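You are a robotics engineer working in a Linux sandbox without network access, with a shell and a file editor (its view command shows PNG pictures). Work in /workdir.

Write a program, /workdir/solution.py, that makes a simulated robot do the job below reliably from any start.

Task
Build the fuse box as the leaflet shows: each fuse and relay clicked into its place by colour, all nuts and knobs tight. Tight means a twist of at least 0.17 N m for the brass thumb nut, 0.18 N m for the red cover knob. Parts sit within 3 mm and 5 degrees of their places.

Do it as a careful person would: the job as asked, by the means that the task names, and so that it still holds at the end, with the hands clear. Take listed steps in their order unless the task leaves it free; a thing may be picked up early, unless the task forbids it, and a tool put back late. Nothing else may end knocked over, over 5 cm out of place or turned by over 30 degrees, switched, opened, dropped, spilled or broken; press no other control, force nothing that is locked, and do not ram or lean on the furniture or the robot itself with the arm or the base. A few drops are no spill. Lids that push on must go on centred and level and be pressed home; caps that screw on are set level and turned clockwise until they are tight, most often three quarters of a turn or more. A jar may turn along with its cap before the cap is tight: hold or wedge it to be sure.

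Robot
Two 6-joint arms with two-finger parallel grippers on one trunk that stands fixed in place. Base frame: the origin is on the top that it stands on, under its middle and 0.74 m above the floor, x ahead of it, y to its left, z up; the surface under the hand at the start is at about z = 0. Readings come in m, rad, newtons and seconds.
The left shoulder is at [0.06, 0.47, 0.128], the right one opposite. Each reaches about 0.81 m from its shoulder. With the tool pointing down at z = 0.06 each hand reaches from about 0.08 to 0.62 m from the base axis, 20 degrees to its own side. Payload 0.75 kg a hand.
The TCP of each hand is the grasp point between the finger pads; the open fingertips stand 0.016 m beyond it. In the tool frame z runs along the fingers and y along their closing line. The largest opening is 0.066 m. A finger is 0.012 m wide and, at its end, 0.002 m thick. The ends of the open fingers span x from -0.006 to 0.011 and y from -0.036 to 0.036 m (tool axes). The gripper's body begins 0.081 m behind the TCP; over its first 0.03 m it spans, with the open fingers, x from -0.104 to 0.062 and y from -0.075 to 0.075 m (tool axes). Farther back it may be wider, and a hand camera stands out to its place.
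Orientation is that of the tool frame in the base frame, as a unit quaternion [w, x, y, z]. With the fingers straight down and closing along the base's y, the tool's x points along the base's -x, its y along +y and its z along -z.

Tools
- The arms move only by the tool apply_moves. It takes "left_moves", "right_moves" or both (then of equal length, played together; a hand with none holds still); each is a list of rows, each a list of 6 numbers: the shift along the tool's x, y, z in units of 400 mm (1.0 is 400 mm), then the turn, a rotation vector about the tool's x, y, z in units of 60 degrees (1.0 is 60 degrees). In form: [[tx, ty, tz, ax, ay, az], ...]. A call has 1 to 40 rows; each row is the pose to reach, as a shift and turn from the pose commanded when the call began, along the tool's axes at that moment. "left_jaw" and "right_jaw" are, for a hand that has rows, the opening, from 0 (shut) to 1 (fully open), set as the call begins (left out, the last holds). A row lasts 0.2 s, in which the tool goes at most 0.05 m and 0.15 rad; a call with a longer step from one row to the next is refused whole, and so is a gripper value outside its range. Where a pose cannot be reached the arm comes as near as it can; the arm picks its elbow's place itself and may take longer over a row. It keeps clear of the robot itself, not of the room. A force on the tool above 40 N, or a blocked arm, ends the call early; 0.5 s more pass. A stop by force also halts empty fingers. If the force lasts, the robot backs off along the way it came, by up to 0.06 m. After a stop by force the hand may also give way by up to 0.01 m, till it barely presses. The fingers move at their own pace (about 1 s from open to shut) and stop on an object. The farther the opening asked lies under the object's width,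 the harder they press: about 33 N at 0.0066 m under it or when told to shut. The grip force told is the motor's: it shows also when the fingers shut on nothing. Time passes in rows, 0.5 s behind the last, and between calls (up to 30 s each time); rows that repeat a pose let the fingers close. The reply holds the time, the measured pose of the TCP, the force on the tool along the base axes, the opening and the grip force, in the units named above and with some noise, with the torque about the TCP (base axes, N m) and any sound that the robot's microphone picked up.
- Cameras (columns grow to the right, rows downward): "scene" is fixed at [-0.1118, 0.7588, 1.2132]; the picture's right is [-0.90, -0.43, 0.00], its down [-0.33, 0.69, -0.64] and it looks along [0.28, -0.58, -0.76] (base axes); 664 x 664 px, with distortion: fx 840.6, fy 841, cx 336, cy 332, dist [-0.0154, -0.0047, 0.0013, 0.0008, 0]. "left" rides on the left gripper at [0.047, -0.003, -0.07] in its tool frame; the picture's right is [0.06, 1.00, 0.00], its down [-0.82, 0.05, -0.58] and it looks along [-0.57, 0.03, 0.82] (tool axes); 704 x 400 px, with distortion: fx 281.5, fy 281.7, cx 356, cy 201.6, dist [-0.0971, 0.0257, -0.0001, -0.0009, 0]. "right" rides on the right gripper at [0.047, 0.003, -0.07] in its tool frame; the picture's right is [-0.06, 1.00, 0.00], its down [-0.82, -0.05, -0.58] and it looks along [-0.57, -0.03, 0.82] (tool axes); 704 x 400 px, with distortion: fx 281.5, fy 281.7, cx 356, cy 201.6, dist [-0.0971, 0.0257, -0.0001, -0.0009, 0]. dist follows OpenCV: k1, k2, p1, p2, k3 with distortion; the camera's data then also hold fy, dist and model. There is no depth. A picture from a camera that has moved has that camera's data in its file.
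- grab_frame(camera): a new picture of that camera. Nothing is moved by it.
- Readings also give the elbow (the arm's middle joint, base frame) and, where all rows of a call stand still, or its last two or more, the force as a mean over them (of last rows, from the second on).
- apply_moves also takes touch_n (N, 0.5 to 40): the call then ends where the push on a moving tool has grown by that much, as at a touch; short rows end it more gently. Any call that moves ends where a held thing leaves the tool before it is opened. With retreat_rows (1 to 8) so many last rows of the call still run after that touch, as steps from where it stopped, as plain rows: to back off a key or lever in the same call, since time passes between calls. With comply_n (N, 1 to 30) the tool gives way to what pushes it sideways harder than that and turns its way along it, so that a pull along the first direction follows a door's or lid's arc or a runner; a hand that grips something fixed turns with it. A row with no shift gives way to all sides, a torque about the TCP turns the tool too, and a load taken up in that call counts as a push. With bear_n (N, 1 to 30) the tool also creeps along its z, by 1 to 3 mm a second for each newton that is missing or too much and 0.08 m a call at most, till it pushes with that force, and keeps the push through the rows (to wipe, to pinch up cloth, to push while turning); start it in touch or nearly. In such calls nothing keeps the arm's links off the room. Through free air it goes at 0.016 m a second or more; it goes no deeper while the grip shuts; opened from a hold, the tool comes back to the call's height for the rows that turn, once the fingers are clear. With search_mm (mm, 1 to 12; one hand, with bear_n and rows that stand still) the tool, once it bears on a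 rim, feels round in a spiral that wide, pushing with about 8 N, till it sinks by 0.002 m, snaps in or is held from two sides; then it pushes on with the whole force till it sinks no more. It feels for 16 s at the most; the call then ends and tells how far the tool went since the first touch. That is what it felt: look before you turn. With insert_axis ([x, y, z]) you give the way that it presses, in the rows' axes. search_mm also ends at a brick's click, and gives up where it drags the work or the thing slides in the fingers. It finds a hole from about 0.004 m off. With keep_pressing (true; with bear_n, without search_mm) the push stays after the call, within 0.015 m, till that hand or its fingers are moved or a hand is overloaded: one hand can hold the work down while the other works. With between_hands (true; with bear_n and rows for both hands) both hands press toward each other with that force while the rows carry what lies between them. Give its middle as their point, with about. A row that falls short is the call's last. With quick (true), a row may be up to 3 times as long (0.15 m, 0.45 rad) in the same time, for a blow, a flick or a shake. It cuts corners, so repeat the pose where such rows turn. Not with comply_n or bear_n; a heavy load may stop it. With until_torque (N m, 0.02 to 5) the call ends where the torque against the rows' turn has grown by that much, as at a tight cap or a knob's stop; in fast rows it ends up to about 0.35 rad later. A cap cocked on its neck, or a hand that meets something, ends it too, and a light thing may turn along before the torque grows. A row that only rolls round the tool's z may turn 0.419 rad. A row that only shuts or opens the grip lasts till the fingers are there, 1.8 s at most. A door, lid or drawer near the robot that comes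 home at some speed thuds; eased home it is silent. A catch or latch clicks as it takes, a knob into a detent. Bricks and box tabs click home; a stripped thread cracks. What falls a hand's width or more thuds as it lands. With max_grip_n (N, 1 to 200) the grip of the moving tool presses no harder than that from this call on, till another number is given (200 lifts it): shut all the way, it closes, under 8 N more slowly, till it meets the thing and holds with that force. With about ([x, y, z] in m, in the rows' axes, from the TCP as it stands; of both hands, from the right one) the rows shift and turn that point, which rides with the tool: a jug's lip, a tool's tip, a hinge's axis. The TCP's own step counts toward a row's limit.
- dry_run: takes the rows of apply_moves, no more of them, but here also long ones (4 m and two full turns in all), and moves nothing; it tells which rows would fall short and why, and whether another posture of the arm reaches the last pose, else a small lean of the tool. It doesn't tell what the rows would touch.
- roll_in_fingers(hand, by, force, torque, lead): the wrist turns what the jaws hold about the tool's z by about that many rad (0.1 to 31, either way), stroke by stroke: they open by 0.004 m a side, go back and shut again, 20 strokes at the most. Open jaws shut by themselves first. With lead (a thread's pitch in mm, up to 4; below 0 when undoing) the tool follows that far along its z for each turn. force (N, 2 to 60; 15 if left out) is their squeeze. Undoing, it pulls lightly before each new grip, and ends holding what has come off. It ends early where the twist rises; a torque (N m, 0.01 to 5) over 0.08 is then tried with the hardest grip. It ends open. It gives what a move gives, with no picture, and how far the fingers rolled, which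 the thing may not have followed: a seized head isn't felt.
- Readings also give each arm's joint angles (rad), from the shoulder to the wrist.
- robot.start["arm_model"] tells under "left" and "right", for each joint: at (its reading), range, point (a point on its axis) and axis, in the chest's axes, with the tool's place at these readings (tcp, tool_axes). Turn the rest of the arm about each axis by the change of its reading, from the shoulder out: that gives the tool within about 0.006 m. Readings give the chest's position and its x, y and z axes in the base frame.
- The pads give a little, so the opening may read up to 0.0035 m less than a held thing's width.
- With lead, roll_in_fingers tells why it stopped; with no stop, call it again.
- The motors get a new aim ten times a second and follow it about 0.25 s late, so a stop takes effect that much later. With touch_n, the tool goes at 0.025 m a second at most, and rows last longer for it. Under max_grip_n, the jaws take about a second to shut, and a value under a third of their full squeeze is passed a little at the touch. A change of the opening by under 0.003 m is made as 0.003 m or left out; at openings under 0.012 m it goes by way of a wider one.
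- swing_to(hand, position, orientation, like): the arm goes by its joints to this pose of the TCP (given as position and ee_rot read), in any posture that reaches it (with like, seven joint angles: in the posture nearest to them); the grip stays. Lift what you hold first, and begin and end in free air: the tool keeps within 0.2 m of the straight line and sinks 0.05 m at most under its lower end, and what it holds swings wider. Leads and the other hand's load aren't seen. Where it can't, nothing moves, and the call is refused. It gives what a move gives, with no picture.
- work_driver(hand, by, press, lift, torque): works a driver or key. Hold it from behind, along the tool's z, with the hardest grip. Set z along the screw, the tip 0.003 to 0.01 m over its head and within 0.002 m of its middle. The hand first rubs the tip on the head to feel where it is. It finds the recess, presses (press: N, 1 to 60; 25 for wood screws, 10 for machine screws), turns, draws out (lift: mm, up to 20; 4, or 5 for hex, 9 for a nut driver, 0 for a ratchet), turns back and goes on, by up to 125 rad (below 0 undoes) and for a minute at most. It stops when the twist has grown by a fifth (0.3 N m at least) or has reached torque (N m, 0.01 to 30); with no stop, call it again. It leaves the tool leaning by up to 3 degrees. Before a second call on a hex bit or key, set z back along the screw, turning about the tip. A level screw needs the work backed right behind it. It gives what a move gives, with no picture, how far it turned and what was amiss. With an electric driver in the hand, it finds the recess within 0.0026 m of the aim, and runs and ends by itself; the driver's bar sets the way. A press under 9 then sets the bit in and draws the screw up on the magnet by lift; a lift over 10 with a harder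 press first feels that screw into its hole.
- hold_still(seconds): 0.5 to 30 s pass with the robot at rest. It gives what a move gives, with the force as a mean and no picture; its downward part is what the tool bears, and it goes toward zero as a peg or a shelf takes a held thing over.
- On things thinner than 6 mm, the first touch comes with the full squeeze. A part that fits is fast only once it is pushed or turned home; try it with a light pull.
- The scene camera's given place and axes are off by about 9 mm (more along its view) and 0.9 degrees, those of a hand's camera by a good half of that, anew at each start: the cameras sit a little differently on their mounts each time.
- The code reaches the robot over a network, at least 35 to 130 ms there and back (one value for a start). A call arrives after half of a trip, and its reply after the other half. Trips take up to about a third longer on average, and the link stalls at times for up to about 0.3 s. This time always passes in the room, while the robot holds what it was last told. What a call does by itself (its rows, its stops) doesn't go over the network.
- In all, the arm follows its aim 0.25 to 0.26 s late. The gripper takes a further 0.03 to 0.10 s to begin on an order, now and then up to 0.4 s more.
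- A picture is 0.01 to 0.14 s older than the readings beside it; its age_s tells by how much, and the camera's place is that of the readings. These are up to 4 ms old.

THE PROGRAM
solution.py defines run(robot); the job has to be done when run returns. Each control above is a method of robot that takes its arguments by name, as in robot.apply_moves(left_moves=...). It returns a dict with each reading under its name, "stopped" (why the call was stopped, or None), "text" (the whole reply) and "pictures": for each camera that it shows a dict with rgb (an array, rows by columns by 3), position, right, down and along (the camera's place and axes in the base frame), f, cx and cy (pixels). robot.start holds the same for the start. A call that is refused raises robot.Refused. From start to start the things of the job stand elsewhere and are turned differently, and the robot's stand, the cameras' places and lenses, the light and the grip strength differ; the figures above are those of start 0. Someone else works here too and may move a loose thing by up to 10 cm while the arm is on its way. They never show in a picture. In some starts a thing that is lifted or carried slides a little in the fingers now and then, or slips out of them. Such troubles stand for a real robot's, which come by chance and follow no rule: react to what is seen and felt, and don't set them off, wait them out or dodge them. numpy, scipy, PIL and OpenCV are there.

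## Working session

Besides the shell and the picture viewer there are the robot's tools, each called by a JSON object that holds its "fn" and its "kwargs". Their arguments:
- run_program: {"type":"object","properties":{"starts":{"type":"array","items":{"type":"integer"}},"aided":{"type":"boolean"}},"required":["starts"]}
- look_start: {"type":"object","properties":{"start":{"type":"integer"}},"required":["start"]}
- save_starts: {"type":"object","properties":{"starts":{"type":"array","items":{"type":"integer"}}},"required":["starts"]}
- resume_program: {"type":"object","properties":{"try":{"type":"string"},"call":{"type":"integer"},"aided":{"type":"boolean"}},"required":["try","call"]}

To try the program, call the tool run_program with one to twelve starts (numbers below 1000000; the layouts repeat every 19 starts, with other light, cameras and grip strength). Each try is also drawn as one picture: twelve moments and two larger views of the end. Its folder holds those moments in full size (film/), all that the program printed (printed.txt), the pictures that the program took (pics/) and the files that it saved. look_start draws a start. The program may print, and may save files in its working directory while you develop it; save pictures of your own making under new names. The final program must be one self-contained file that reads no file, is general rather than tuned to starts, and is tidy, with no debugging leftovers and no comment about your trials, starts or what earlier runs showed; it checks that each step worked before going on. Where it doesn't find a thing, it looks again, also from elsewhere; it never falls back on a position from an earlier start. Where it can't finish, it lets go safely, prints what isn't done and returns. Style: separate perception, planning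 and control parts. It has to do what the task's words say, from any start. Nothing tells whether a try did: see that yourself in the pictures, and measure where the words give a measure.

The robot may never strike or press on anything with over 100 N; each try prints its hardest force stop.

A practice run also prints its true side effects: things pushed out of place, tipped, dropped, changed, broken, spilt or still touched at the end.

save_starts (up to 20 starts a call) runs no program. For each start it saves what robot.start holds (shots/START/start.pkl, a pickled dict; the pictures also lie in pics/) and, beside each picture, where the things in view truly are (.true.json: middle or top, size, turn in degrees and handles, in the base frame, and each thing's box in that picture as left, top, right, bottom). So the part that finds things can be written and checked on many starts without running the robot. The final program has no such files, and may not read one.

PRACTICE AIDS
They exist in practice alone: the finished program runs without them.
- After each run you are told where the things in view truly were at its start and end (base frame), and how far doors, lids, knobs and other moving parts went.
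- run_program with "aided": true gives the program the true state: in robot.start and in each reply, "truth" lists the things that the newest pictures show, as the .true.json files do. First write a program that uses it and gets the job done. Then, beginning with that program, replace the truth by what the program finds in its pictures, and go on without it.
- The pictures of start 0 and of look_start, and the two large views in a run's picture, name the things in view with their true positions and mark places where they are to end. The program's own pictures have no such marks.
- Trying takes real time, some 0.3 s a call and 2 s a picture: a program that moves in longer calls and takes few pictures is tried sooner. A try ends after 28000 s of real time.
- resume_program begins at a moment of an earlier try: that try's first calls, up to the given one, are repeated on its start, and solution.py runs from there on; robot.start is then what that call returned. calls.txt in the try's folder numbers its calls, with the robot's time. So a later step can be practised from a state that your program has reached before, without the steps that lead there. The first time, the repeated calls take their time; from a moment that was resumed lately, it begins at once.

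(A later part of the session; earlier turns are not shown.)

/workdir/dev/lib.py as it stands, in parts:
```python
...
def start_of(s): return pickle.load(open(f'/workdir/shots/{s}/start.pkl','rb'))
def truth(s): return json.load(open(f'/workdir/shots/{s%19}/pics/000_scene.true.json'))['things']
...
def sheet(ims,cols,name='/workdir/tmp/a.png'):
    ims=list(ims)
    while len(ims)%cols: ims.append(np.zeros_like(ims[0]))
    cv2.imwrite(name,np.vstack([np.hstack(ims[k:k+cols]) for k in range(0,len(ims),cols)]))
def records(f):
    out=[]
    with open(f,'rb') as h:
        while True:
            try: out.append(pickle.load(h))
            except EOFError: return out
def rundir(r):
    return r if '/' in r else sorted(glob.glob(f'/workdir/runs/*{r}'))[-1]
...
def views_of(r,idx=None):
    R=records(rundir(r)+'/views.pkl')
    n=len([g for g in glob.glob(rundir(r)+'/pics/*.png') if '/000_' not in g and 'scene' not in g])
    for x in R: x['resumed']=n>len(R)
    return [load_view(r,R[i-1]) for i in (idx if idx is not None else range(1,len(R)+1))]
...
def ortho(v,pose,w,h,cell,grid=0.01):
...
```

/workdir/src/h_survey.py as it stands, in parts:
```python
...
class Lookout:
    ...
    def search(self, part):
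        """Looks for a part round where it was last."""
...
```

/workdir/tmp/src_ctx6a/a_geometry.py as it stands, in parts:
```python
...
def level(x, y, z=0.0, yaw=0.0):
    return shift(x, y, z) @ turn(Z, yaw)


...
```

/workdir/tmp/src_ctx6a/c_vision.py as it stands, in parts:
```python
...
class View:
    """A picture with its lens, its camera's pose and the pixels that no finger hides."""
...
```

{"fn": "run_program", "kwargs": {"starts": [57,59,60,61,62,63,64,66,70,72,74,75], "aided": true}}

```text
start 57: the program ran to its end; ended at 1842 s after 928 calls; force stops 0; side effects: none; picture: runs/016_start57/film.png
truly, at the start (base frame, m): fuse box body middle [0.268, -0.143, 0.039], turned -63.0 degrees; main fuse middle [0.38, 0.068, 0.014], turned -89.0 degrees; flat washer middle [0.358, 0.115, 0.016], turned -90.0 degrees; flat washer middle [0.402, 0.115, 0.016], turned -90.0 degrees; clear cover middle [0.181, 0.175, 0.026], turned -88.0 degrees; red blade fuse middle [0.225, -0.492, 0.022], turned -90.0 degrees; yellow blade fuse middle [0.225, -0.352, 0.022], turned -90.0 degrees; green blade fuse middle [0.225, -0.548, 0.022], turned -90.0 degrees; orange blade fuse middle [0.225, -0.408, 0.022], turned -90.0 degrees; yellow blade fuse middle [0.225, -0.436, 0.022], turned -90.0 degrees; red blade fuse middle [0.225, -0.38, 0.022], turned -90.0 degrees; orange blade fuse middle [0.225, -0.52, 0.022], turned -90.0 degrees; green blade fuse middle [0.225, -0.464, 0.022], turned -90.0 degrees; grey power relay middle [0.295, -0.479, 0.024], turned -90.0 degrees; blue power relay middle [0.295, -0.363, 0.024], turned -90.0 degrees; blue power relay middle [0.295, -0.537, 0.024], turned -90.0 degrees
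truly, at the end (base frame, m): fuse box body middle [0.258, -0.153, 0.039], turned -68.0 degrees; main fuse middle [0.251, -0.231, 0.041], turned -69.0 degrees; flat washer middle [0.275, -0.222, 0.04], turned -46.0 degrees; clear cover middle [0.227, -0.166, 0.056], turned -68.0 degrees; red blade fuse middle [0.203, -0.173, 0.03], turned -68.0 degrees; yellow blade fuse middle [0.18, -0.117, 0.03], turned -68.0 degrees; green blade fuse middle [0.214, -0.201, 0.03], turned -68.0 degrees; orange blade fuse middle [0.192, -0.145, 0.03], turned -68.0 degrees; yellow blade fuse middle [0.197, -0.159, 0.03], turned -68.0 degrees; red blade fuse middle [0.175, -0.103, 0.03], turned -68.0 degrees; orange blade fuse middle [0.208, -0.187, 0.03], turned -68.0 degrees; green blade fuse middle [0.186, -0.131, 0.03], turned -68.0 degrees; grey power relay middle [0.223, -0.089, 0.032], turned -68.0 degrees; blue power relay middle [0.235, -0.119, 0.032], turned -68.0 degrees; blue power relay middle [0.246, -0.149, 0.032], turned -68.0 degrees; white power relay middle [0.258, -0.178, 0.032], turned -68.0 degrees
done 20 time 1842

start 59: the program ran to its end; ended at 1254 s after 583 calls; force stops 0; side effects: none; picture: runs/016_start59/film.png
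truly, at the start (base frame, m): fuse box body middle [0.182, -0.123, 0.039], turned -77.0 degrees; main fuse middle [0.384, 0.112, 0.014], turned -80.0 degrees; flat washer middle [0.356, 0.153, 0.012], turned -78.0 degrees; flat washer middle [0.404, 0.184, 0.007], turned -92.0 degrees; clear cover middle [0.127, 0.221, 0.026], turned -73.0 degrees; red blade fuse middle [0.225, -0.442, 0.022], turned -90.0 degrees; yellow blade fuse middle [0.225, -0.302, 0.022], turned -90.0 degrees; green blade fuse middle [0.225, -0.498, 0.022], turned -90.0 degrees; orange blade fuse middle [0.225, -0.358, 0.022], turned -90.0 degrees; yellow blade fuse middle [0.225, -0.386, 0.022], turned -90.0 degrees; red blade fuse middle [0.225, -0.33, 0.022], turned -90.0 degrees; orange blade fuse middle [0.225, -0.47, 0.022], turned -90.0 degrees; green blade fuse middle [0.225, -0.414, 0.022], turned -90.0 degrees; grey power relay middle [0.295, -0.429, 0.024], turned -90.0 degrees; blue power relay middle [0.295, -0.313, 0.024], turned -90.0 degrees; blue power relay middle [0.295, -0.487, 0.024], turned -90.0 degrees
truly, at the end (base frame, m): fuse box body middle [0.178, -0.129, 0.039], turned -78.0 degrees; main fuse middle [0.16, -0.205, 0.041], turned -78.0 degrees; flat washer middle [0.184, -0.2, 0.04], turned 33.0 degrees; flat washer middle [0.135, -0.211, 0.04], turned -8.0 degrees; clear cover middle [0.127, 0.221, 0.026], turned -73.0 degrees; red blade fuse middle [0.225, -0.442, 0.022], turned -90.0 degrees; yellow blade fuse middle [0.225, -0.302, 0.022], turned -90.0 degrees; green blade fuse middle [0.225, -0.498, 0.022], turned -90.0 degrees; orange blade fuse middle [0.225, -0.358, 0.022], turned -90.0 degrees; yellow blade fuse middle [0.225, -0.386, 0.022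], turned -90.0 degrees; red blade fuse middle [0.225, -0.33, 0.022], turned -90.0 degrees; orange blade fuse middle [0.225, -0.47, 0.022], turned -90.0 degrees; green blade fuse middle [0.225, -0.414, 0.022], turned -90.0 degrees; grey power relay middle [0.156, -0.06, 0.032], turned -78.0 degrees; blue power relay middle [0.162, -0.091, 0.032], turned -78.0 degrees; blue power relay middle [0.169, -0.123, 0.032], turned -78.0 degrees
part 1 (main fuse): the main fuse is not where it was
part 9 (white relay): the white relay is not where it was
part 9 (white relay): the white relay was not found
part 9 (white relay): the white relay was not found
part 9 (white relay): the white relay was not found
done 8 time 1254

start 60: the program ran to its end; ended at 875 s after 408 calls; force stops 0; side effects: none; picture: runs/016_start60/film.png
truly, at the start (base frame, m): fuse box body middle [0.33, -0.132, 0.039], turned -101.0 degrees; main fuse middle [0.385, 0.059, 0.014], turned -92.0 degrees; flat washer middle [0.358, 0.095, 0.007], turned -89.0 degrees; flat washer middle [0.397, 0.096, 0.007], turned -87.0 degrees; clear cover middle [0.197, 0.176, 0.026], turned -85.0 degrees; red blade fuse middle [0.225, -0.492, 0.022], turned -90.0 degrees; yellow blade fuse middle [0.225, -0.352, 0.022], turned -90.0 degrees; green blade fuse middle [0.225, -0.548, 0.022], turned -90.0 degrees; orange blade fuse middle [0.225, -0.408, 0.022], turned -90.0 degrees; yellow blade fuse middle [0.225, -0.436, 0.022], turned -90.0 degrees; red blade fuse middle [0.225, -0.38, 0.022], turned -90.0 degrees; orange blade fuse middle [0.225, -0.52, 0.022], turned -90.0 degrees; green blade fuse middle [0.225, -0.464, 0.022], turned -90.0 degrees; grey power relay middle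 [0.295, -0.479, 0.024], turned -90.0 degrees; blue power relay middle [0.295, -0.363, 0.024], turned -90.0 degrees; blue power relay middle [0.295, -0.537, 0.024], turned -90.0 degrees
truly, at the end (base frame, m): fuse box body middle [0.325, -0.136, 0.039], turned -103.0 degrees; main fuse middle [0.277, -0.197, 0.041], turned -104.0 degrees; flat washer middle [0.301, -0.203, 0.04], turned -127.0 degrees; clear cover middle [0.197, 0.176, 0.026], turned -85.0 degrees; red blade fuse middle [0.225, -0.492, 0.022], turned -90.0 degrees; yellow blade fuse middle [0.225, -0.352, 0.022], turned -90.0 degrees; green blade fuse middle [0.225, -0.548, 0.022], turned -90.0 degrees; orange blade fuse middle [0.225, -0.408, 0.022], turned -90.0 degrees; yellow blade fuse middle [0.225, -0.436, 0.022], turned -90.0 degrees; red blade fuse middle [0.225, -0.38, 0.022], turned -90.0 degrees; orange blade fuse middle [0.225, -0.52, 0.022], turned -90.0 degrees; green blade fuse middle [0.225, -0.464, 0.022], turned -90.0 degrees; grey power relay middle [0.295, -0.479, 0.024], turned -90.0 degrees; blue power relay middle [0.295, -0.363, 0.024], turned -90.0 degrees; blue power relay middle [0.295, -0.537, 0.024], turned -90.0 degrees; white power relay middle [0.295, -0.421, 0.024], turned -90.0 degrees
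part 3 (washer): stopped in row 4 (left hand): the held thing left the tool; the commanded pose is now the measured one
part 5 (brass nut): stopped in row 12 (right hand): the held thing left the tool; the commanded pose is now the measured one
part 5 (brass nut): the brass nut was not found
part 5 (brass nut): the brass nut was not found
part 5 (brass nut): the brass nut was not found
done 4 time 875

start 61: the program ran to its end; ended at 1142 s after 547 calls; force stops 0; side effects: none; picture: runs/016_start61/film.png
truly, at the start (base frame, m): fuse box body middle [0.199, -0.106, 0.039], turned -70.0 degrees; main fuse middle [0.381, 0.119, 0.014], turned -90.0 degrees; flat washer middle [0.358, 0.165, 0.016], turned -90.0 degrees; flat washer middle [0.402, 0.165, 0.016], turned -90.0 degrees; clear cover middle [0.127, 0.205, 0.026], turned -122.0 degrees; red blade fuse middle [0.225, -0.442, 0.022], turned -90.0 degrees; yellow blade fuse middle [0.225, -0.302, 0.022], turned -90.0 degrees; green blade fuse middle [0.225, -0.498, 0.022], turned -90.0 degrees; orange blade fuse middle [0.225, -0.358, 0.022], turned -90.0 degrees; yellow blade fuse middle [0.225, -0.386, 0.022], turned -90.0 degrees; red blade fuse middle [0.225, -0.33, 0.022], turned -90.0 degrees; orange blade fuse middle [0.225, -0.47, 0.022], turned -90.0 degrees; green blade fuse middle [0.225, -0.414, 0.022], turned -90.0 degrees; grey power relay middle [0.295, -0.429, 0.024], turned -90.0 degrees; blue power relay middle [0.295, -0.313, 0.024], turned -90.0 degrees; blue power relay middle [0.295, -0.487, 0.024], turned -90.0 degrees
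truly, at the end (base frame, m): fuse box body middle [0.193, -0.113, 0.039], turned -73.0 degrees; main fuse middle [0.182, -0.19, 0.041], turned -73.0 degrees; flat washer middle [0.157, -0.198, 0.04], turned -51.0 degrees; clear cover middle [0.127, 0.205, 0.026], turned -122.0 degrees; red blade fuse middle [0.225, -0.442, 0.022], turned -90.0 degrees; yellow blade fuse middle [0.225, -0.302, 0.022], turned -90.0 degrees; green blade fuse middle [0.225, -0.498, 0.022], turned -90.0 degrees; orange blade fuse middle [0.225, -0.358, 0.022], turned -90.0 degrees; yellow blade fuse middle [0.225, -0.386, 0.022], turned -90.0 degrees; red blade fuse middle [0.225, -0.33, 0.022], turned -90.0 degrees; orange blade fuse middle [0.225, -0.47, 0.022], turned -90.0 degrees; green blade fuse middle [0.225, -0.414, 0.022], turned -90.0 degrees; grey power relay middle [0.164, -0.046, 0.032], turned -73.0 degrees; blue power relay middle [0.174, -0.076, 0.032], turned -73.0 degrees; blue power relay middle [0.183, -0.107, 0.032], turned -73.0 degrees; white power relay middle [0.288, -0.233, 0.011], turned -169.0 degrees
part 9 (white relay): stopped in row 8 (right hand): the held thing left the tool; the commanded pose is now the measured one
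part 9 (white relay): the white relay was not found
part 9 (white relay): the white relay was not found
part 9 (white relay): the white relay was not found
done 8 time 1142

start 62: the program ran to its end; ended at 2048 s after 1061 calls; force stops 0; side effects: none; picture: runs/016_start62/film.png
truly, at the start (base frame, m): fuse box body middle [0.22, -0.151, 0.039], turned -97.0 degrees; main fuse middle [0.378, 0.078, 0.014], turned -88.0 degrees; flat washer middle [0.349, 0.155, 0.007], turned -93.0 degrees; flat washer middle [0.414, 0.13, 0.007], turned -89.0 degrees; clear cover middle [0.192, 0.201, 0.026], turned -105.0 degrees; red blade fuse middle [0.225, -0.492, 0.022], turned -90.0 degrees; yellow blade fuse middle [0.225, -0.352, 0.022], turned -90.0 degrees; green blade fuse middle [0.225, -0.548, 0.022], turned -90.0 degrees; orange blade fuse middle [0.225, -0.408, 0.022], turned -90.0 degrees; yellow blade fuse middle [0.225, -0.436, 0.022], turned -90.0 degrees; red blade fuse middle [0.225, -0.38, 0.022], turned -90.0 degrees; orange blade fuse middle [0.225, -0.52, 0.022], turned -90.0 degrees; green blade fuse middle [0.225, -0.464, 0.022], turned -90.0 degrees; grey power relay middle [0.295, -0.479, 0.024], turned -90.0 degrees; blue power relay middle [0.295, -0.363, 0.024], turned -90.0 degrees; blue power relay middle [0.295, -0.537, 0.024], turned -90.0 degrees
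truly, at the end (base frame, m): fuse box body middle [0.216, -0.165, 0.039], turned -106.0 degrees; main fuse middle [0.164, -0.223, 0.041], turned -106.0 degrees; flat washer middle [0.139, -0.217, 0.04], turned 58.0 degrees; clear cover middle [0.184, -0.155, 0.056], turned -106.0 degrees; red blade fuse middle [0.162, -0.147, 0.03], turned -106.0 degrees; yellow blade fuse middle [0.178, -0.089, 0.03], turned -106.0 degrees; green blade fuse middle [0.153, -0.176, 0.03], turned -106.0 degrees; orange blade fuse middle [0.17, -0.118, 0.03], turned -106.0 degrees; yellow blade fuse middle [0.166, -0.133, 0.03], turned -106.0 degrees; red blade fuse middle [0.181, -0.075, 0.03], turned -106.0 degrees; orange blade fuse middle [0.157, -0.162, 0.03], turned -106.0 degrees; green blade fuse middle [0.173, -0.104, 0.03], turned -106.0 degrees; grey power relay middle [0.229, -0.093, 0.032], turned -106.0 degrees; blue power relay middle [0.22, -0.124, 0.032], turned -106.0 degrees; blue power relay middle [0.211, -0.155, 0.033], turned -106.0 degrees; white power relay middle [0.202, -0.185, 0.032], turned -106.0 degrees
part 3 (washer): the washer is not where it was
part 19 (red knob): the fingers missed it
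part 19 (red knob): the fingers missed it
done 20 time 2048

start 63: the program ran to its end; ended at 1784 s after 893 calls; force stops 0; side effects: none; picture: runs/016_start63/film.png
truly, at the start (base frame, m): fuse box body middle [0.327, -0.153, 0.039], turned -93.0 degrees; main fuse middle [0.38, 0.06, 0.014], turned -90.0 degrees; flat washer middle [0.36, 0.101, 0.012], turned -101.0 degrees; flat washer middle [0.412, 0.13, 0.007], turned -92.0 degrees; clear cover middle [0.195, 0.195, 0.026], turned -70.0 degrees; red blade fuse middle [0.225, -0.492, 0.022], turned -90.0 degrees; yellow blade fuse middle [0.225, -0.352, 0.022], turned -90.0 degrees; green blade fuse middle [0.225, -0.548, 0.022], turned -90.0 degrees; orange blade fuse middle [0.225, -0.408, 0.022], turned -90.0 degrees; yellow blade fuse middle [0.225, -0.436, 0.022], turned -90.0 degrees; red blade fuse middle [0.225, -0.38, 0.022], turned -90.0 degrees; orange blade fuse middle [0.225, -0.52, 0.022], turned -90.0 degrees; green blade fuse middle [0.225, -0.464, 0.022], turned -90.0 degrees; grey power relay middle [0.295, -0.479, 0.024], turned -90.0 degrees; blue power relay middle [0.295, -0.363, 0.024], turned -90.0 degrees; blue power relay middle [0.295, -0.537, 0.024], turned -90.0 degrees
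truly, at the end (base frame, m): fuse box body middle [0.316, -0.16, 0.039], turned -96.0 degrees; main fuse middle [0.275, -0.228, 0.041], turned -96.0 degrees; flat washer middle [0.299, -0.23, 0.04], turned -44.0 degrees; clear cover middle [0.283, -0.156, 0.056], turned -96.0 degrees; red blade fuse middle [0.259, -0.152, 0.03], turned -96.0 degrees; yellow blade fuse middle [0.265, -0.092, 0.03], turned -96.0 degrees; green blade fuse middle [0.255, -0.182, 0.03], turned -96.0 degrees; orange blade fuse middle [0.261, -0.122, 0.03], turned -96.0 degrees; yellow blade fuse middle [0.26, -0.137, 0.03], turned -96.0 degrees; red blade fuse middle [0.266, -0.078, 0.03], turned -96.0 degrees; orange blade fuse middle [0.256, -0.167, 0.03], turned -96.0 degrees; green blade fuse middle [0.263, -0.107, 0.03], turned -96.0 degrees; grey power relay middle [0.315, -0.087, 0.032], turned -96.0 degrees; blue power relay middle [0.312, -0.119, 0.032], turned -96.0 degrees; blue power relay middle [0.309, -0.151, 0.032], turned -96.0 degrees; white power relay middle [0.305, -0.183, 0.032], turned -96.0 degrees
part 2 (washer): the washer is not where it was
done 20 time 1784

start 64: the program ran to its end; ended at 1093 s after 504 calls; force stops 0; side effects: none; picture: runs/016_start64/film.png
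truly, at the start (base frame, m): fuse box body middle [0.27, -0.063, 0.039], turned -90.0 degrees; main fuse middle [0.375, 0.171, 0.014], turned -87.0 degrees; flat washer middle [0.358, 0.215, 0.016], turned -90.0 degrees; flat washer middle [0.402, 0.215, 0.016], turned -90.0 degrees; clear cover middle [0.245, 0.252, 0.026], turned -86.0 degrees; red blade fuse middle [0.225, -0.392, 0.022], turned -90.0 degrees; yellow blade fuse middle [0.225, -0.252, 0.022], turned -90.0 degrees; green blade fuse middle [0.225, -0.448, 0.022], turned -90.0 degrees; orange blade fuse middle [0.225, -0.308, 0.022], turned -90.0 degrees; yellow blade fuse middle [0.225, -0.336, 0.022], turned -90.0 degrees; red blade fuse middle [0.225, -0.28, 0.022], turned -90.0 degrees; orange blade fuse middle [0.225, -0.42, 0.022], turned -90.0 degrees; green blade fuse middle [0.225, -0.364, 0.022], turned -90.0 degrees; grey power relay middle [0.295, -0.379, 0.024], turned -90.0 degrees; blue power relay middle [0.295, -0.263, 0.024], turned -90.0 degrees; blue power relay middle [0.295, -0.437, 0.024], turned -90.0 degrees
truly, at the end (base frame, m): fuse box body middle [0.256, -0.075, 0.039], turned -95.0 degrees; main fuse middle [0.217, -0.143, 0.041], turned -96.0 degrees; flat washer middle [0.191, -0.14, 0.04], turned -74.0 degrees; clear cover middle [0.245, 0.252, 0.026], turned -86.0 degrees; red blade fuse middle [0.225, -0.392, 0.022], turned -90.0 degrees; yellow blade fuse middle [0.225, -0.252, 0.022], turned -90.0 degrees; green blade fuse middle [0.225, -0.448, 0.022], turned -90.0 degrees; orange blade fuse middle [0.225, -0.308, 0.022], turned -90.0 degrees; yellow blade fuse middle [0.225, -0.336, 0.022], turned -90.0 degrees; red blade fuse middle [0.225, -0.28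, 0.022], turned -90.0 degrees; orange blade fuse middle [0.225, -0.42, 0.022], turned -90.0 degrees; green blade fuse middle [0.225, -0.364, 0.022], turned -90.0 degrees; grey power relay middle [0.295, -0.379, 0.024], turned -90.0 degrees; blue power relay middle [0.295, -0.263, 0.024], turned -90.0 degrees; blue power relay middle [0.295, -0.437, 0.024], turned -90.0 degrees; white power relay middle [0.295, -0.321, 0.024], turned -90.0 degrees
part 6 (grey relay): the grey relay is not where it was
part 6 (grey relay): the grey relay was not found
part 6 (grey relay): the grey relay was not found
part 6 (grey relay): the grey relay was not found
done 5 time 1092

start 66: the program ran to its end; ended at 1149 s after 541 calls; force stops 0; side effects: none; picture: runs/016_start66/film.png
truly, at the start (base frame, m): fuse box body middle [0.242, -0.075, 0.039], turned -80.0 degrees; main fuse middle [0.376, 0.168, 0.014], turned -88.0 degrees; flat washer middle [0.358, 0.215, 0.016], turned -90.0 degrees; flat washer middle [0.402, 0.215, 0.016], turned -90.0 degrees; clear cover middle [0.208, 0.225, 0.026], turned -84.0 degrees; red blade fuse middle [0.225, -0.392, 0.022], turned -90.0 degrees; yellow blade fuse middle [0.225, -0.252, 0.022], turned -90.0 degrees; green blade fuse middle [0.225, -0.448, 0.022], turned -90.0 degrees; orange blade fuse middle [0.225, -0.308, 0.022], turned -90.0 degrees; yellow blade fuse middle [0.225, -0.336, 0.022], turned -90.0 degrees; red blade fuse middle [0.225, -0.28, 0.022], turned -90.0 degrees; orange blade fuse middle [0.225, -0.42, 0.022], turned -90.0 degrees; green blade fuse middle [0.225, -0.364, 0.022], turned -90.0 degrees; grey power relay middle [0.295, -0.379, 0.024], turned -90.0 degrees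; blue power relay middle [0.295, -0.263, 0.024], turned -90.0 degrees; blue power relay middle [0.295, -0.437, 0.024], turned -90.0 degrees
truly, at the end (base frame, m): fuse box body middle [0.236, -0.086, 0.039], turned -84.0 degrees; main fuse middle [0.21, -0.16, 0.041], turned -84.0 degrees; flat washer middle [0.185, -0.162, 0.04], turned -62.0 degrees; flat washer middle [0.235, -0.157, 0.04], turned -74.0 degrees; clear cover middle [0.208, 0.225, 0.026], turned -84.0 degrees; red blade fuse middle [0.225, -0.392, 0.022], turned -90.0 degrees; yellow blade fuse middle [0.225, -0.252, 0.022], turned -90.0 degrees; green blade fuse middle [0.225, -0.448, 0.022], turned -90.0 degrees; orange blade fuse middle [0.225, -0.308, 0.022], turned -90.0 degrees; yellow blade fuse middle [0.225, -0.336, 0.022], turned -90.0 degrees; red blade fuse middle [0.225, -0.28, 0.022], turned -90.0 degrees; orange blade fuse middle [0.225, -0.42, 0.022], turned -90.0 degrees; green blade fuse middle [0.225, -0.364, 0.022], turned -90.0 degrees; blue power relay middle [0.223, -0.047, 0.032], turned -84.0 degrees; blue power relay middle [0.227, -0.078, 0.032], turned -84.0 degrees; white power relay middle [0.295, -0.321, 0.024], turned -90.0 degrees
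part 9 (white relay): the white relay is not where it was
part 9 (white relay): the white relay was not found
part 9 (white relay): the white relay was not found
part 9 (white relay): the white relay was not found
done 8 time 1149

start 70: the program ran to its end; ended at 1677 s after 852 calls; force stops 0; side effects: none; picture: runs/016_start70/film.png
truly, at the start (base frame, m): fuse box body middle [0.329, -0.042, 0.039], turned -94.0 degrees; main fuse middle [0.383, 0.173, 0.014], turned -97.0 degrees; flat washer middle [0.358, 0.215, 0.016], turned -90.0 degrees; flat washer middle [0.402, 0.215, 0.016], turned -90.0 degrees; clear cover middle [0.217, 0.257, 0.026], turned -79.0 degrees; red blade fuse middle [0.225, -0.392, 0.022], turned -90.0 degrees; yellow blade fuse middle [0.225, -0.252, 0.022], turned -90.0 degrees; green blade fuse middle [0.225, -0.448, 0.022], turned -90.0 degrees; orange blade fuse middle [0.225, -0.308, 0.022], turned -90.0 degrees; yellow blade fuse middle [0.225, -0.336, 0.022], turned -90.0 degrees; red blade fuse middle [0.225, -0.28, 0.022], turned -90.0 degrees; orange blade fuse middle [0.225, -0.42, 0.022], turned -90.0 degrees; green blade fuse middle [0.225, -0.364, 0.022], turned -90.0 degrees; grey power relay middle [0.295, -0.379, 0.024], turned -90.0 degrees; blue power relay middle [0.295, -0.263, 0.024], turned -90.0 degrees; blue power relay middle [0.295, -0.437, 0.024], turned -90.0 degrees
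truly, at the end (base frame, m): fuse box body middle [0.315, -0.051, 0.039], turned -99.0 degrees; main fuse middle [0.271, -0.116, 0.041], turned -100.0 degrees; flat washer middle [0.245, -0.112, 0.04], turned -77.0 degrees; clear cover middle [0.281, -0.047, 0.056], turned -98.0 degrees; red blade fuse middle [0.257, -0.04, 0.03], turned -99.0 degrees; yellow blade fuse middle [0.267, 0.019, 0.03], turned -99.0 degrees; green blade fuse middle [0.253, -0.07, 0.03], turned -99.0 degrees; orange blade fuse middle [0.262, -0.011, 0.03], turned -99.0 degrees; yellow blade fuse middle [0.259, -0.025, 0.03], turned -99.0 degrees; red blade fuse middle [0.269, 0.034, 0.03], turned -99.0 degrees; orange blade fuse middle [0.255, -0.055, 0.03], turned -99.0 degrees; green blade fuse middle [0.264, 0.004, 0.03], turned -99.0 degrees; grey power relay middle [0.318, 0.022, 0.032], turned -99.0 degrees; blue power relay middle [0.313, -0.01, 0.032], turned -99.0 degrees; blue power relay middle [0.308, -0.042, 0.032], turned -99.0 degrees; white power relay middle [0.303, -0.073, 0.032], turned -99.0 degrees
done 20 time 1677

start 72: the program ran to its end; ended at 1184 s after 581 calls; force stops 0; side effects: none; picture: runs/016_start72/film.png
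truly, at the start (base frame, m): fuse box body middle [0.317, -0.143, 0.039], turned -115.0 degrees; main fuse middle [0.385, 0.067, 0.014], turned -82.0 degrees; flat washer middle [0.358, 0.115, 0.016], turned -90.0 degrees; flat washer middle [0.402, 0.115, 0.016], turned -90.0 degrees; clear cover middle [0.23, 0.197, 0.026], turned -75.0 degrees; red blade fuse middle [0.225, -0.492, 0.022], turned -90.0 degrees; yellow blade fuse middle [0.225, -0.352, 0.022], turned -90.0 degrees; green blade fuse middle [0.225, -0.548, 0.022], turned -90.0 degrees; orange blade fuse middle [0.225, -0.408, 0.022], turned -90.0 degrees; yellow blade fuse middle [0.225, -0.436, 0.022], turned -90.0 degrees; red blade fuse middle [0.225, -0.38, 0.022], turned -90.0 degrees; orange blade fuse middle [0.225, -0.52, 0.022], turned -90.0 degrees; green blade fuse middle [0.225, -0.464, 0.022], turned -90.0 degrees; grey power relay middle [0.295, -0.479, 0.024], turned -90.0 degrees; blue power relay middle [0.295, -0.363, 0.024], turned -90.0 degrees; blue power relay middle [0.295, -0.537, 0.024], turned -90.0 degrees
truly, at the end (base frame, m): fuse box body middle [0.302, -0.156, 0.039], turned -120.0 degrees; main fuse middle [0.237, -0.2, 0.041], turned -121.0 degrees; flat washer middle [0.259, -0.213, 0.04], turned -102.0 degrees; clear cover middle [0.23, 0.197, 0.026], turned -75.0 degrees; red blade fuse middle [0.225, -0.492, 0.022], turned -90.0 degrees; yellow blade fuse middle [0.225, -0.352, 0.022], turned -90.0 degrees; green blade fuse middle [0.225, -0.548, 0.022], turned -90.0 degrees; orange blade fuse middle [0.225, -0.408, 0.022], turned -90.0 degrees; yellow blade fuse middle [0.225, -0.436, 0.022], turned -90.0 degrees; red blade fuse middle [0.225, -0.38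, 0.022], turned -90.0 degrees; orange blade fuse middle [0.225, -0.52, 0.022], turned -90.0 degrees; green blade fuse middle [0.225, -0.464, 0.022], turned -90.0 degrees; grey power relay middle [0.332, -0.089, 0.032], turned -120.0 degrees; blue power relay middle [0.315, -0.116, 0.032], turned -120.0 degrees; blue power relay middle [0.3, -0.144, 0.032], turned -121.0 degrees; white power relay middle [0.295, -0.421, 0.024], turned -90.0 degrees
part 9 (white relay): the white relay is not where it was
part 9 (white relay): the white relay was not found
part 9 (white relay): the white relay was not found
part 9 (white relay): the white relay was not found
done 8 time 1184

start 74: the program ran to its end; ended at 1016 s after 484 calls; force stops 0; side effects: none; picture: runs/016_start74/film.png
truly, at the start (base frame, m): fuse box body middle [0.297, -0.072, 0.039], turned -84.0 degrees; main fuse middle [0.38, 0.166, 0.014], turned -88.0 degrees; flat washer middle [0.358, 0.231, 0.007], turned -76.0 degrees; flat washer middle [0.402, 0.215, 0.016], turned -90.0 degrees; clear cover middle [0.234, 0.246, 0.026], turned -87.0 degrees; red blade fuse middle [0.225, -0.392, 0.022], turned -90.0 degrees; yellow blade fuse middle [0.225, -0.252, 0.022], turned -90.0 degrees; green blade fuse middle [0.225, -0.448, 0.022], turned -90.0 degrees; orange blade fuse middle [0.225, -0.308, 0.022], turned -90.0 degrees; yellow blade fuse middle [0.225, -0.336, 0.022], turned -90.0 degrees; red blade fuse middle [0.225, -0.28, 0.022], turned -90.0 degrees; orange blade fuse middle [0.225, -0.42, 0.022], turned -90.0 degrees; green blade fuse middle [0.225, -0.364, 0.022], turned -90.0 degrees; grey power relay middle [0.295, -0.379, 0.024], turned -90.0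 degrees; blue power relay middle [0.295, -0.263, 0.024], turned -90.0 degrees; blue power relay middle [0.295, -0.437, 0.024], turned -90.0 degrees
truly, at the end (base frame, m): fuse box body middle [0.291, -0.077, 0.039], turned -87.0 degrees; main fuse middle [0.262, -0.149, 0.041], turned -87.0 degrees; flat washer middle [0.236, -0.151, 0.04], turned -22.0 degrees; flat washer middle [0.286, -0.148, 0.04], turned -65.0 degrees; clear cover middle [0.234, 0.246, 0.026], turned -87.0 degrees; red blade fuse middle [0.225, -0.392, 0.022], turned -90.0 degrees; yellow blade fuse middle [0.225, -0.252, 0.022], turned -90.0 degrees; green blade fuse middle [0.225, -0.448, 0.022], turned -90.0 degrees; orange blade fuse middle [0.225, -0.308, 0.022], turned -90.0 degrees; yellow blade fuse middle [0.225, -0.336, 0.022], turned -90.0 degrees; red blade fuse middle [0.225, -0.28, 0.022], turned -90.0 degrees; orange blade fuse middle [0.225, -0.42, 0.022], turned -90.0 degrees; green blade fuse middle [0.225, -0.364, 0.022], turned -90.0 degrees; grey power relay middle [0.289, -0.29, 0.035], turned -89.0 degrees; blue power relay middle [0.295, -0.263, 0.024], turned -94.0 degrees; blue power relay middle [0.295, -0.437, 0.024], turned -90.0 degrees
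part 6 (grey relay): stopped in row 8 (right hand): the held thing left the tool; the commanded pose is now the measured one
part 6 (grey relay): the grey relay was not found
part 6 (grey relay): the grey relay was not found
part 6 (grey relay): the grey relay was not found
done 5 time 1016

start 75: the program ran to its end; ended at 1811 s after 900 calls; force stops 0; side effects: none; picture: runs/016_start75/film.png
truly, at the start (base frame, m): fuse box body middle [0.314, -0.179, 0.039], turned -105.0 degrees; main fuse middle [0.38, 0.06, 0.014], turned -87.0 degrees; flat washer middle [0.352, 0.098, 0.007], turned -82.0 degrees; flat washer middle [0.402, 0.115, 0.016], turned -90.0 degrees; clear cover middle [0.178, 0.168, 0.026], turned -61.0 degrees; red blade fuse middle [0.225, -0.492, 0.022], turned -90.0 degrees; yellow blade fuse middle [0.225, -0.352, 0.022], turned -90.0 degrees; green blade fuse middle [0.225, -0.548, 0.022], turned -90.0 degrees; orange blade fuse middle [0.225, -0.408, 0.022], turned -90.0 degrees; yellow blade fuse middle [0.225, -0.436, 0.022], turned -90.0 degrees; red blade fuse middle [0.225, -0.38, 0.022], turned -90.0 degrees; orange blade fuse middle [0.225, -0.52, 0.022], turned -90.0 degrees; green blade fuse middle [0.225, -0.464, 0.022], turned -90.0 degrees; grey power relay middle [0.295, -0.479, 0.024], turned -90.0 degrees; blue power relay middle [0.295, -0.363, 0.024], turned -90.0 degrees; blue power relay middle [0.295, -0.537, 0.024], turned -90.0 degrees
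truly, at the end (base frame, m): fuse box body middle [0.302, -0.184, 0.039], turned -108.0 degrees; main fuse middle [0.248, -0.241, 0.041], turned -108.0 degrees; flat washer middle [0.273, -0.249, 0.04], turned -40.0 degrees; clear cover middle [0.27, -0.173, 0.056], turned -108.0 degrees; red blade fuse middle [0.247, -0.164, 0.03], turned -108.0 degrees; yellow blade fuse middle [0.265, -0.107, 0.03], turned -108.0 degrees; green blade fuse middle [0.237, -0.193, 0.03], turned -108.0 degrees; orange blade fuse middle [0.256, -0.136, 0.03], turned -108.0 degrees; yellow blade fuse middle [0.251, -0.15, 0.03], turned -108.0 degrees; red blade fuse middle [0.269, -0.093, 0.03], turned -108.0 degrees; orange blade fuse middle [0.242, -0.178, 0.03], turned -108.0 degrees; green blade fuse middle [0.26, -0.121, 0.03], turned -108.0 degrees; grey power relay middle [0.316, -0.112, 0.032], turned -108.0 degrees; blue power relay middle [0.306, -0.143, 0.032], turned -108.0 degrees; blue power relay middle [0.296, -0.173, 0.032], turned -108.0 degrees; white power relay middle [0.286, -0.204, 0.032], turned -108.0 degrees
part 4 (brass nut): the brass nut is not where it was
done 20 time 1811
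```

```bash
cd /workdir; for r in 59 64 66 72; do grep -E "locate (white|grey)" runs/016_start$r/log.txt | sed -E 's/  +/ /g'; done; for r in 60 61 74; do grep -B2 -A2 "SETBACK.*left the tool" runs/016_start$r/log.txt | grep -v "<\|CHECK"| sed -E 's/  +/ /g' | cut -c1-120; done
```

```text
[430|p76|933s] locate grey relay [ 291.5 -427.7 16. -0. 0.1 -90.6] [ 1.48 -1.41 0.01] 43 0.66
[494|p82|1048s] locate white relay [ 291.7 -369.8 16.1 0. 0.1 -91.2] [ 1.87 -1.43 0.08] 31 0.48
[415|p73|891s] locate grey relay [ 296.1 -322.9 16.1 -0. 0.1 -89.6] [ 1.66 -1.52 0.07] 31 0.48
[381|p71|827s] locate grey relay [ 293.5 -379.3 16. -0. 0. -90.4] [ 2.78 -7.3 0.02] 38 0.58
[452|p77|949s] locate white relay [ 293.9 -321.3 16. -0. -0. -89.7] [ 4.11 -7.32 -0.03] 31 0.48
[426|p71|876s] locate grey relay [ 289.1 -480.8 16. -0. 0.1 -90.5] [ 0.31 -2.36 0.04] 40 0.62
[492|p77|989s] locate white relay [ 290.3 -422.1 16. -0. 0. -90.4] [ 1.84 -1.72 0.04] 30 0.46
[148|p40|336s] look over [137. 103.9 3.3 -0. 0.7 5.3] 28 0.97
[149|p40|338s] SETBACK part 3 (washer) stopped in row 4 (left hand): the held thing left the tool; the commanded pose is
[155|p41|351s] find box [ 296.7 -124.5 0.1 0. 0.1 -101.5] 374 0.9
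--
[316|p63|677s] grasp brass nut tips [ 0.16 1.24 -3.17] w 0.0215 33.1
[318|p63|683s] SETBACK part 5 (brass nut) stopped in row 12 (right hand): the held thing left the tool; the commanded po
[323|p64|689s] find box [ 291.4 -127. 0.1 0.1 0. -102.9] 351 0.87
[455|p77|948s] grasp white relay tips [ 0.36 0.12 -1.06] w 0.0269 33.2
[457|p77|952s] SETBACK part 9 (white relay) stopped in row 8 (right hand): the held thing left the tool; the commanded p
[462|p78|959s] find box [ 165.2 -121.5 -0.7 0.6 -0.2 -72.3] 438 0.84
[392|p71|820s] grasp grey relay tips [-0.05 -0.74 -1.72] w 0.027 23.7
[394|p71|825s] SETBACK part 6 (grey relay) stopped in row 8 (right hand): the held thing left the tool; the commanded po
[399|p72|832s] find box [258.4 -77.4 -0.3 0.7 -0.1 -86.7] 340 0.88
```

```bash
cd /workdir/dev; cat > vv.py <<'E'
from lib import *
# vv.py cols scale crop run:idx,idx ...
cols,sc,cr=int(sys.argv[1]),float(sys.argv[2]),int(sys.argv[3]); ims=[]
for a in sys.argv[4:]:
  r,ix=a.split(':')
  for v in views_of(r,[int(i) for i in ix.split(',')]):
    im=v.raw[::-1,::-1,::-1][:,cr:704-cr].copy(); im=cv2.resize(im,None,fx=sc,fy=sc,interpolation=cv2.INTER_CUBIC if sc>1 else cv2.INTER_AREA)
    cv2.putText(im,f'{r[-3:]} p{v.index}',(4,14),0,0.5,(0,255,255),1); ims.append(im)
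sheet(ims,cols)
E
python3 vv.py 3 1 130 016_start59:82 016_start64:73 016_start60:65,66 016_start61:79 016_start74:73
```

```text
(no output)
```

View /workdir/tmp/a.png

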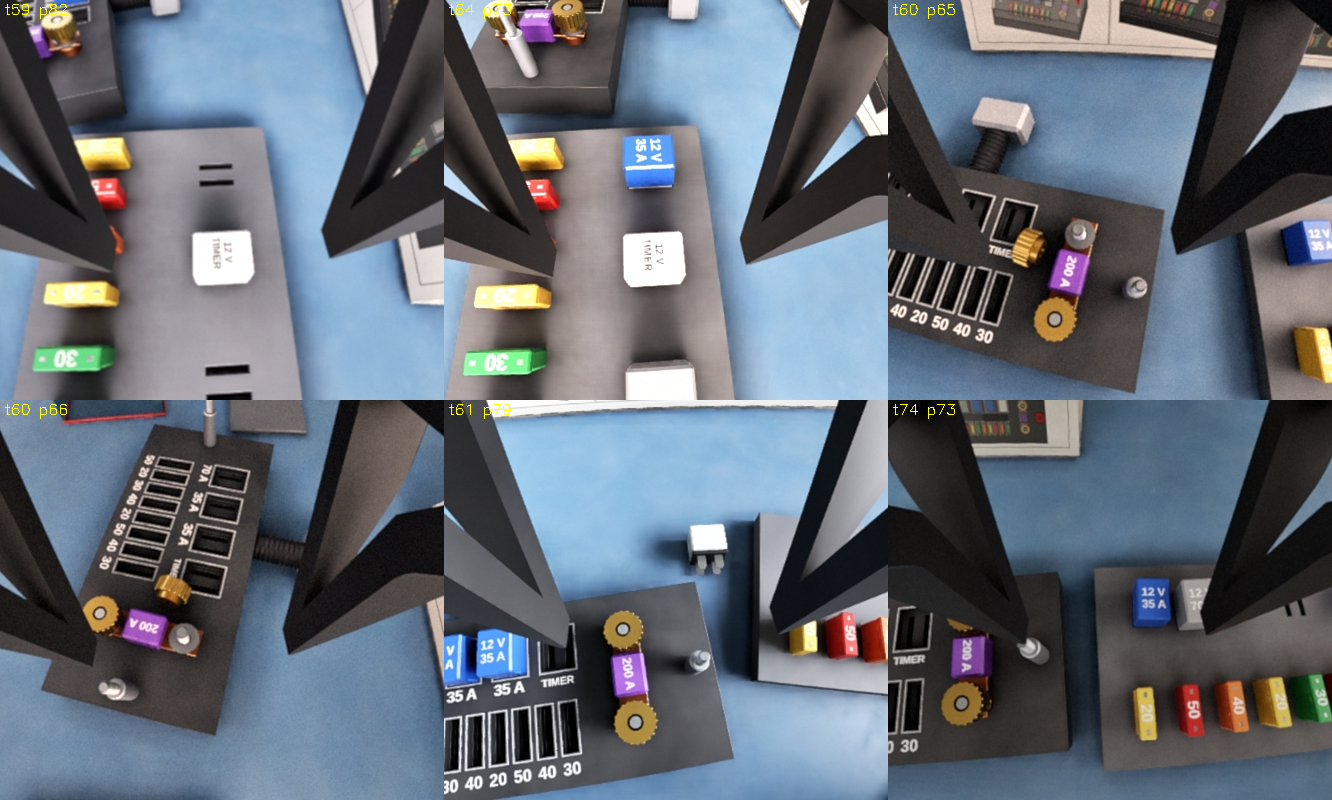

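```bash
cd /workdir/dev; cat > sc.py <<'E'
from lib import *
ims=[]
for s in (0,3,7,12,15,18):
    v=View(start_of(s)['pictures']['scene']); v.raw=start_of(s)['pictures']['scene']['rgb']
    ims.append(ortho(v,level(.28,0,0,-np.pi/2),1.76,.8,.0027,.1))
sheet(ims,2)
print([ (t['name'],t['size']) for t in truth(0)][:14:1][::2]); print({k:v for k,v in truth(0)[0].items()})
E
python3 sc.py
```

```text
[('fuse box body', [0.248, 0.184, 0.079]), ('flat washer', [0.019, 0.019, 0.002]), ('clear cover', [0.248, 0.116, 0.053]), ('yellow blade fuse', [0.009, 0.029, 0.033]), ('orange blade fuse', [0.009, 0.029, 0.033]), ('red blade fuse', [0.009, 0.029, 0.033]), ('green blade fuse', [0.009, 0.029, 0.033])]
{'name': 'fuse box body', 'centre': [0.268, -0.143, 0.039], 'size': [0.248, 0.184, 0.079], 'yaw': -63.0, 'tilt': 0, 'foot_top_z': [0.0, 0.079], 'box': [305, 289, 412, 418]}
```

View /workdir/tmp/a.png

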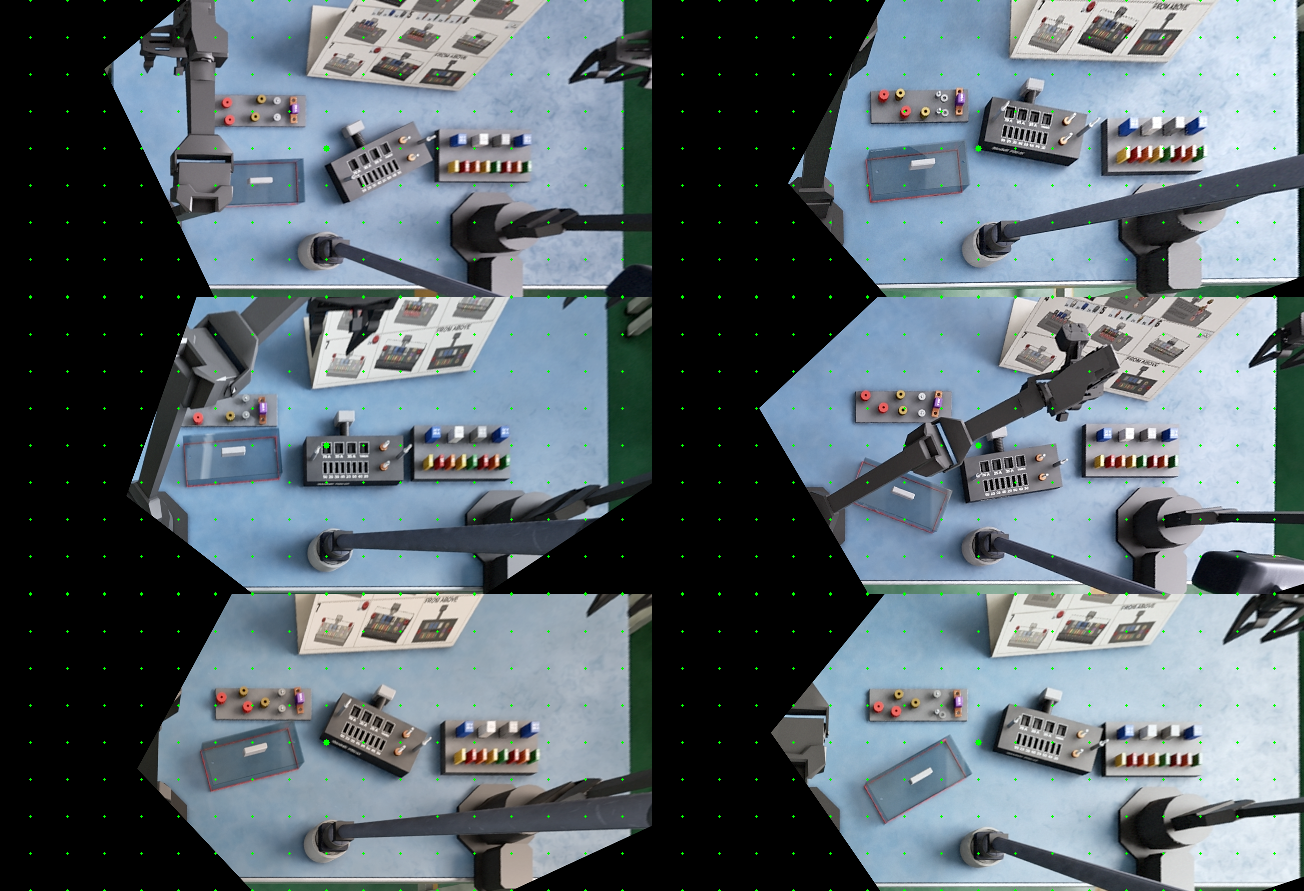

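```bash
cd /workdir/dev; sed -n '60,200p' lib.py; cat > bl.py <<'E'
from lib import *
T=records(rundir('016_start61')+'/truth.pkl')
print([t for t in T[79][2] if 'white' in t['name']])
vs=views_of('016_start61',[79,80]); ims=[]
for v in vs: ims.append(ortho(v,level(.288,-.233,.011,-np.pi/2),.08,.08,.0002,1))
import re
idx=[int(re.search(r'\|p(\d+)',l).group(1)) for l in open(rundir('016_start57')+'/log.txt') if 'locate red fuse' in l or 'locate grey' in l]
for v in views_of('016_start57',[idx[0]+1,idx[1]+1]):
    ims.append(cv2.resize(v.raw[::-1,::-1,::-1][130:330,250:450],(400,400),interpolation=cv2.INTER_CUBIC))
sheet(ims,4)
E
python3 bl.py
```

```text
    for k,(x,y) in enumerate(sets):
        for a,b in zip(x,y): cv2.circle(im,f(a,b),2,[(255,0,0),(0,0,255),(0,160,0),(0,0,0)][k%4],-1)
    cv2.putText(im,f'{title} x{lo[0]:.1f}..{hi[0]:.1f} y{lo[1]:.1f}..{hi[1]:.1f}',(3,15),0,.42,(0,0,0)); return im

def drawfit(v,m,pose,scale=3,crop=(340,280),label=''):
    P=Profiles([v],m,pose,2); o,s=P.peaks(); px=np.vstack([v.project(pose,e.points) for e in m(origin(inverse(pose)@v.pose)) if len(e.points)])[P.shown]
    im=cv2.resize(np.ascontiguousarray(v.raw[:,:,::-1]),None,fx=scale,fy=scale,interpolation=cv2.INTER_CUBIC); px=(px+.5)*scale-.5
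    for p,a,b,n in zip(px,o,s,P.noises): cv2.circle(im,(int(p[0]*4),int(p[1]*4)),6,(255,0,255) if b<.5 else (0,255,0) if abs(a)<.5+.6*n else (255,255,0),-1,cv2.LINE_AA,2)
    c=(px.min(0)+px.max(0))/2; im=cv2.getRectSubPix(im,crop,(float(c[0]),float(c[1])))[::-1,::-1].copy(); cv2.putText(im,label,(3,14),0,.5,(0,255,255)); return im
[]
```

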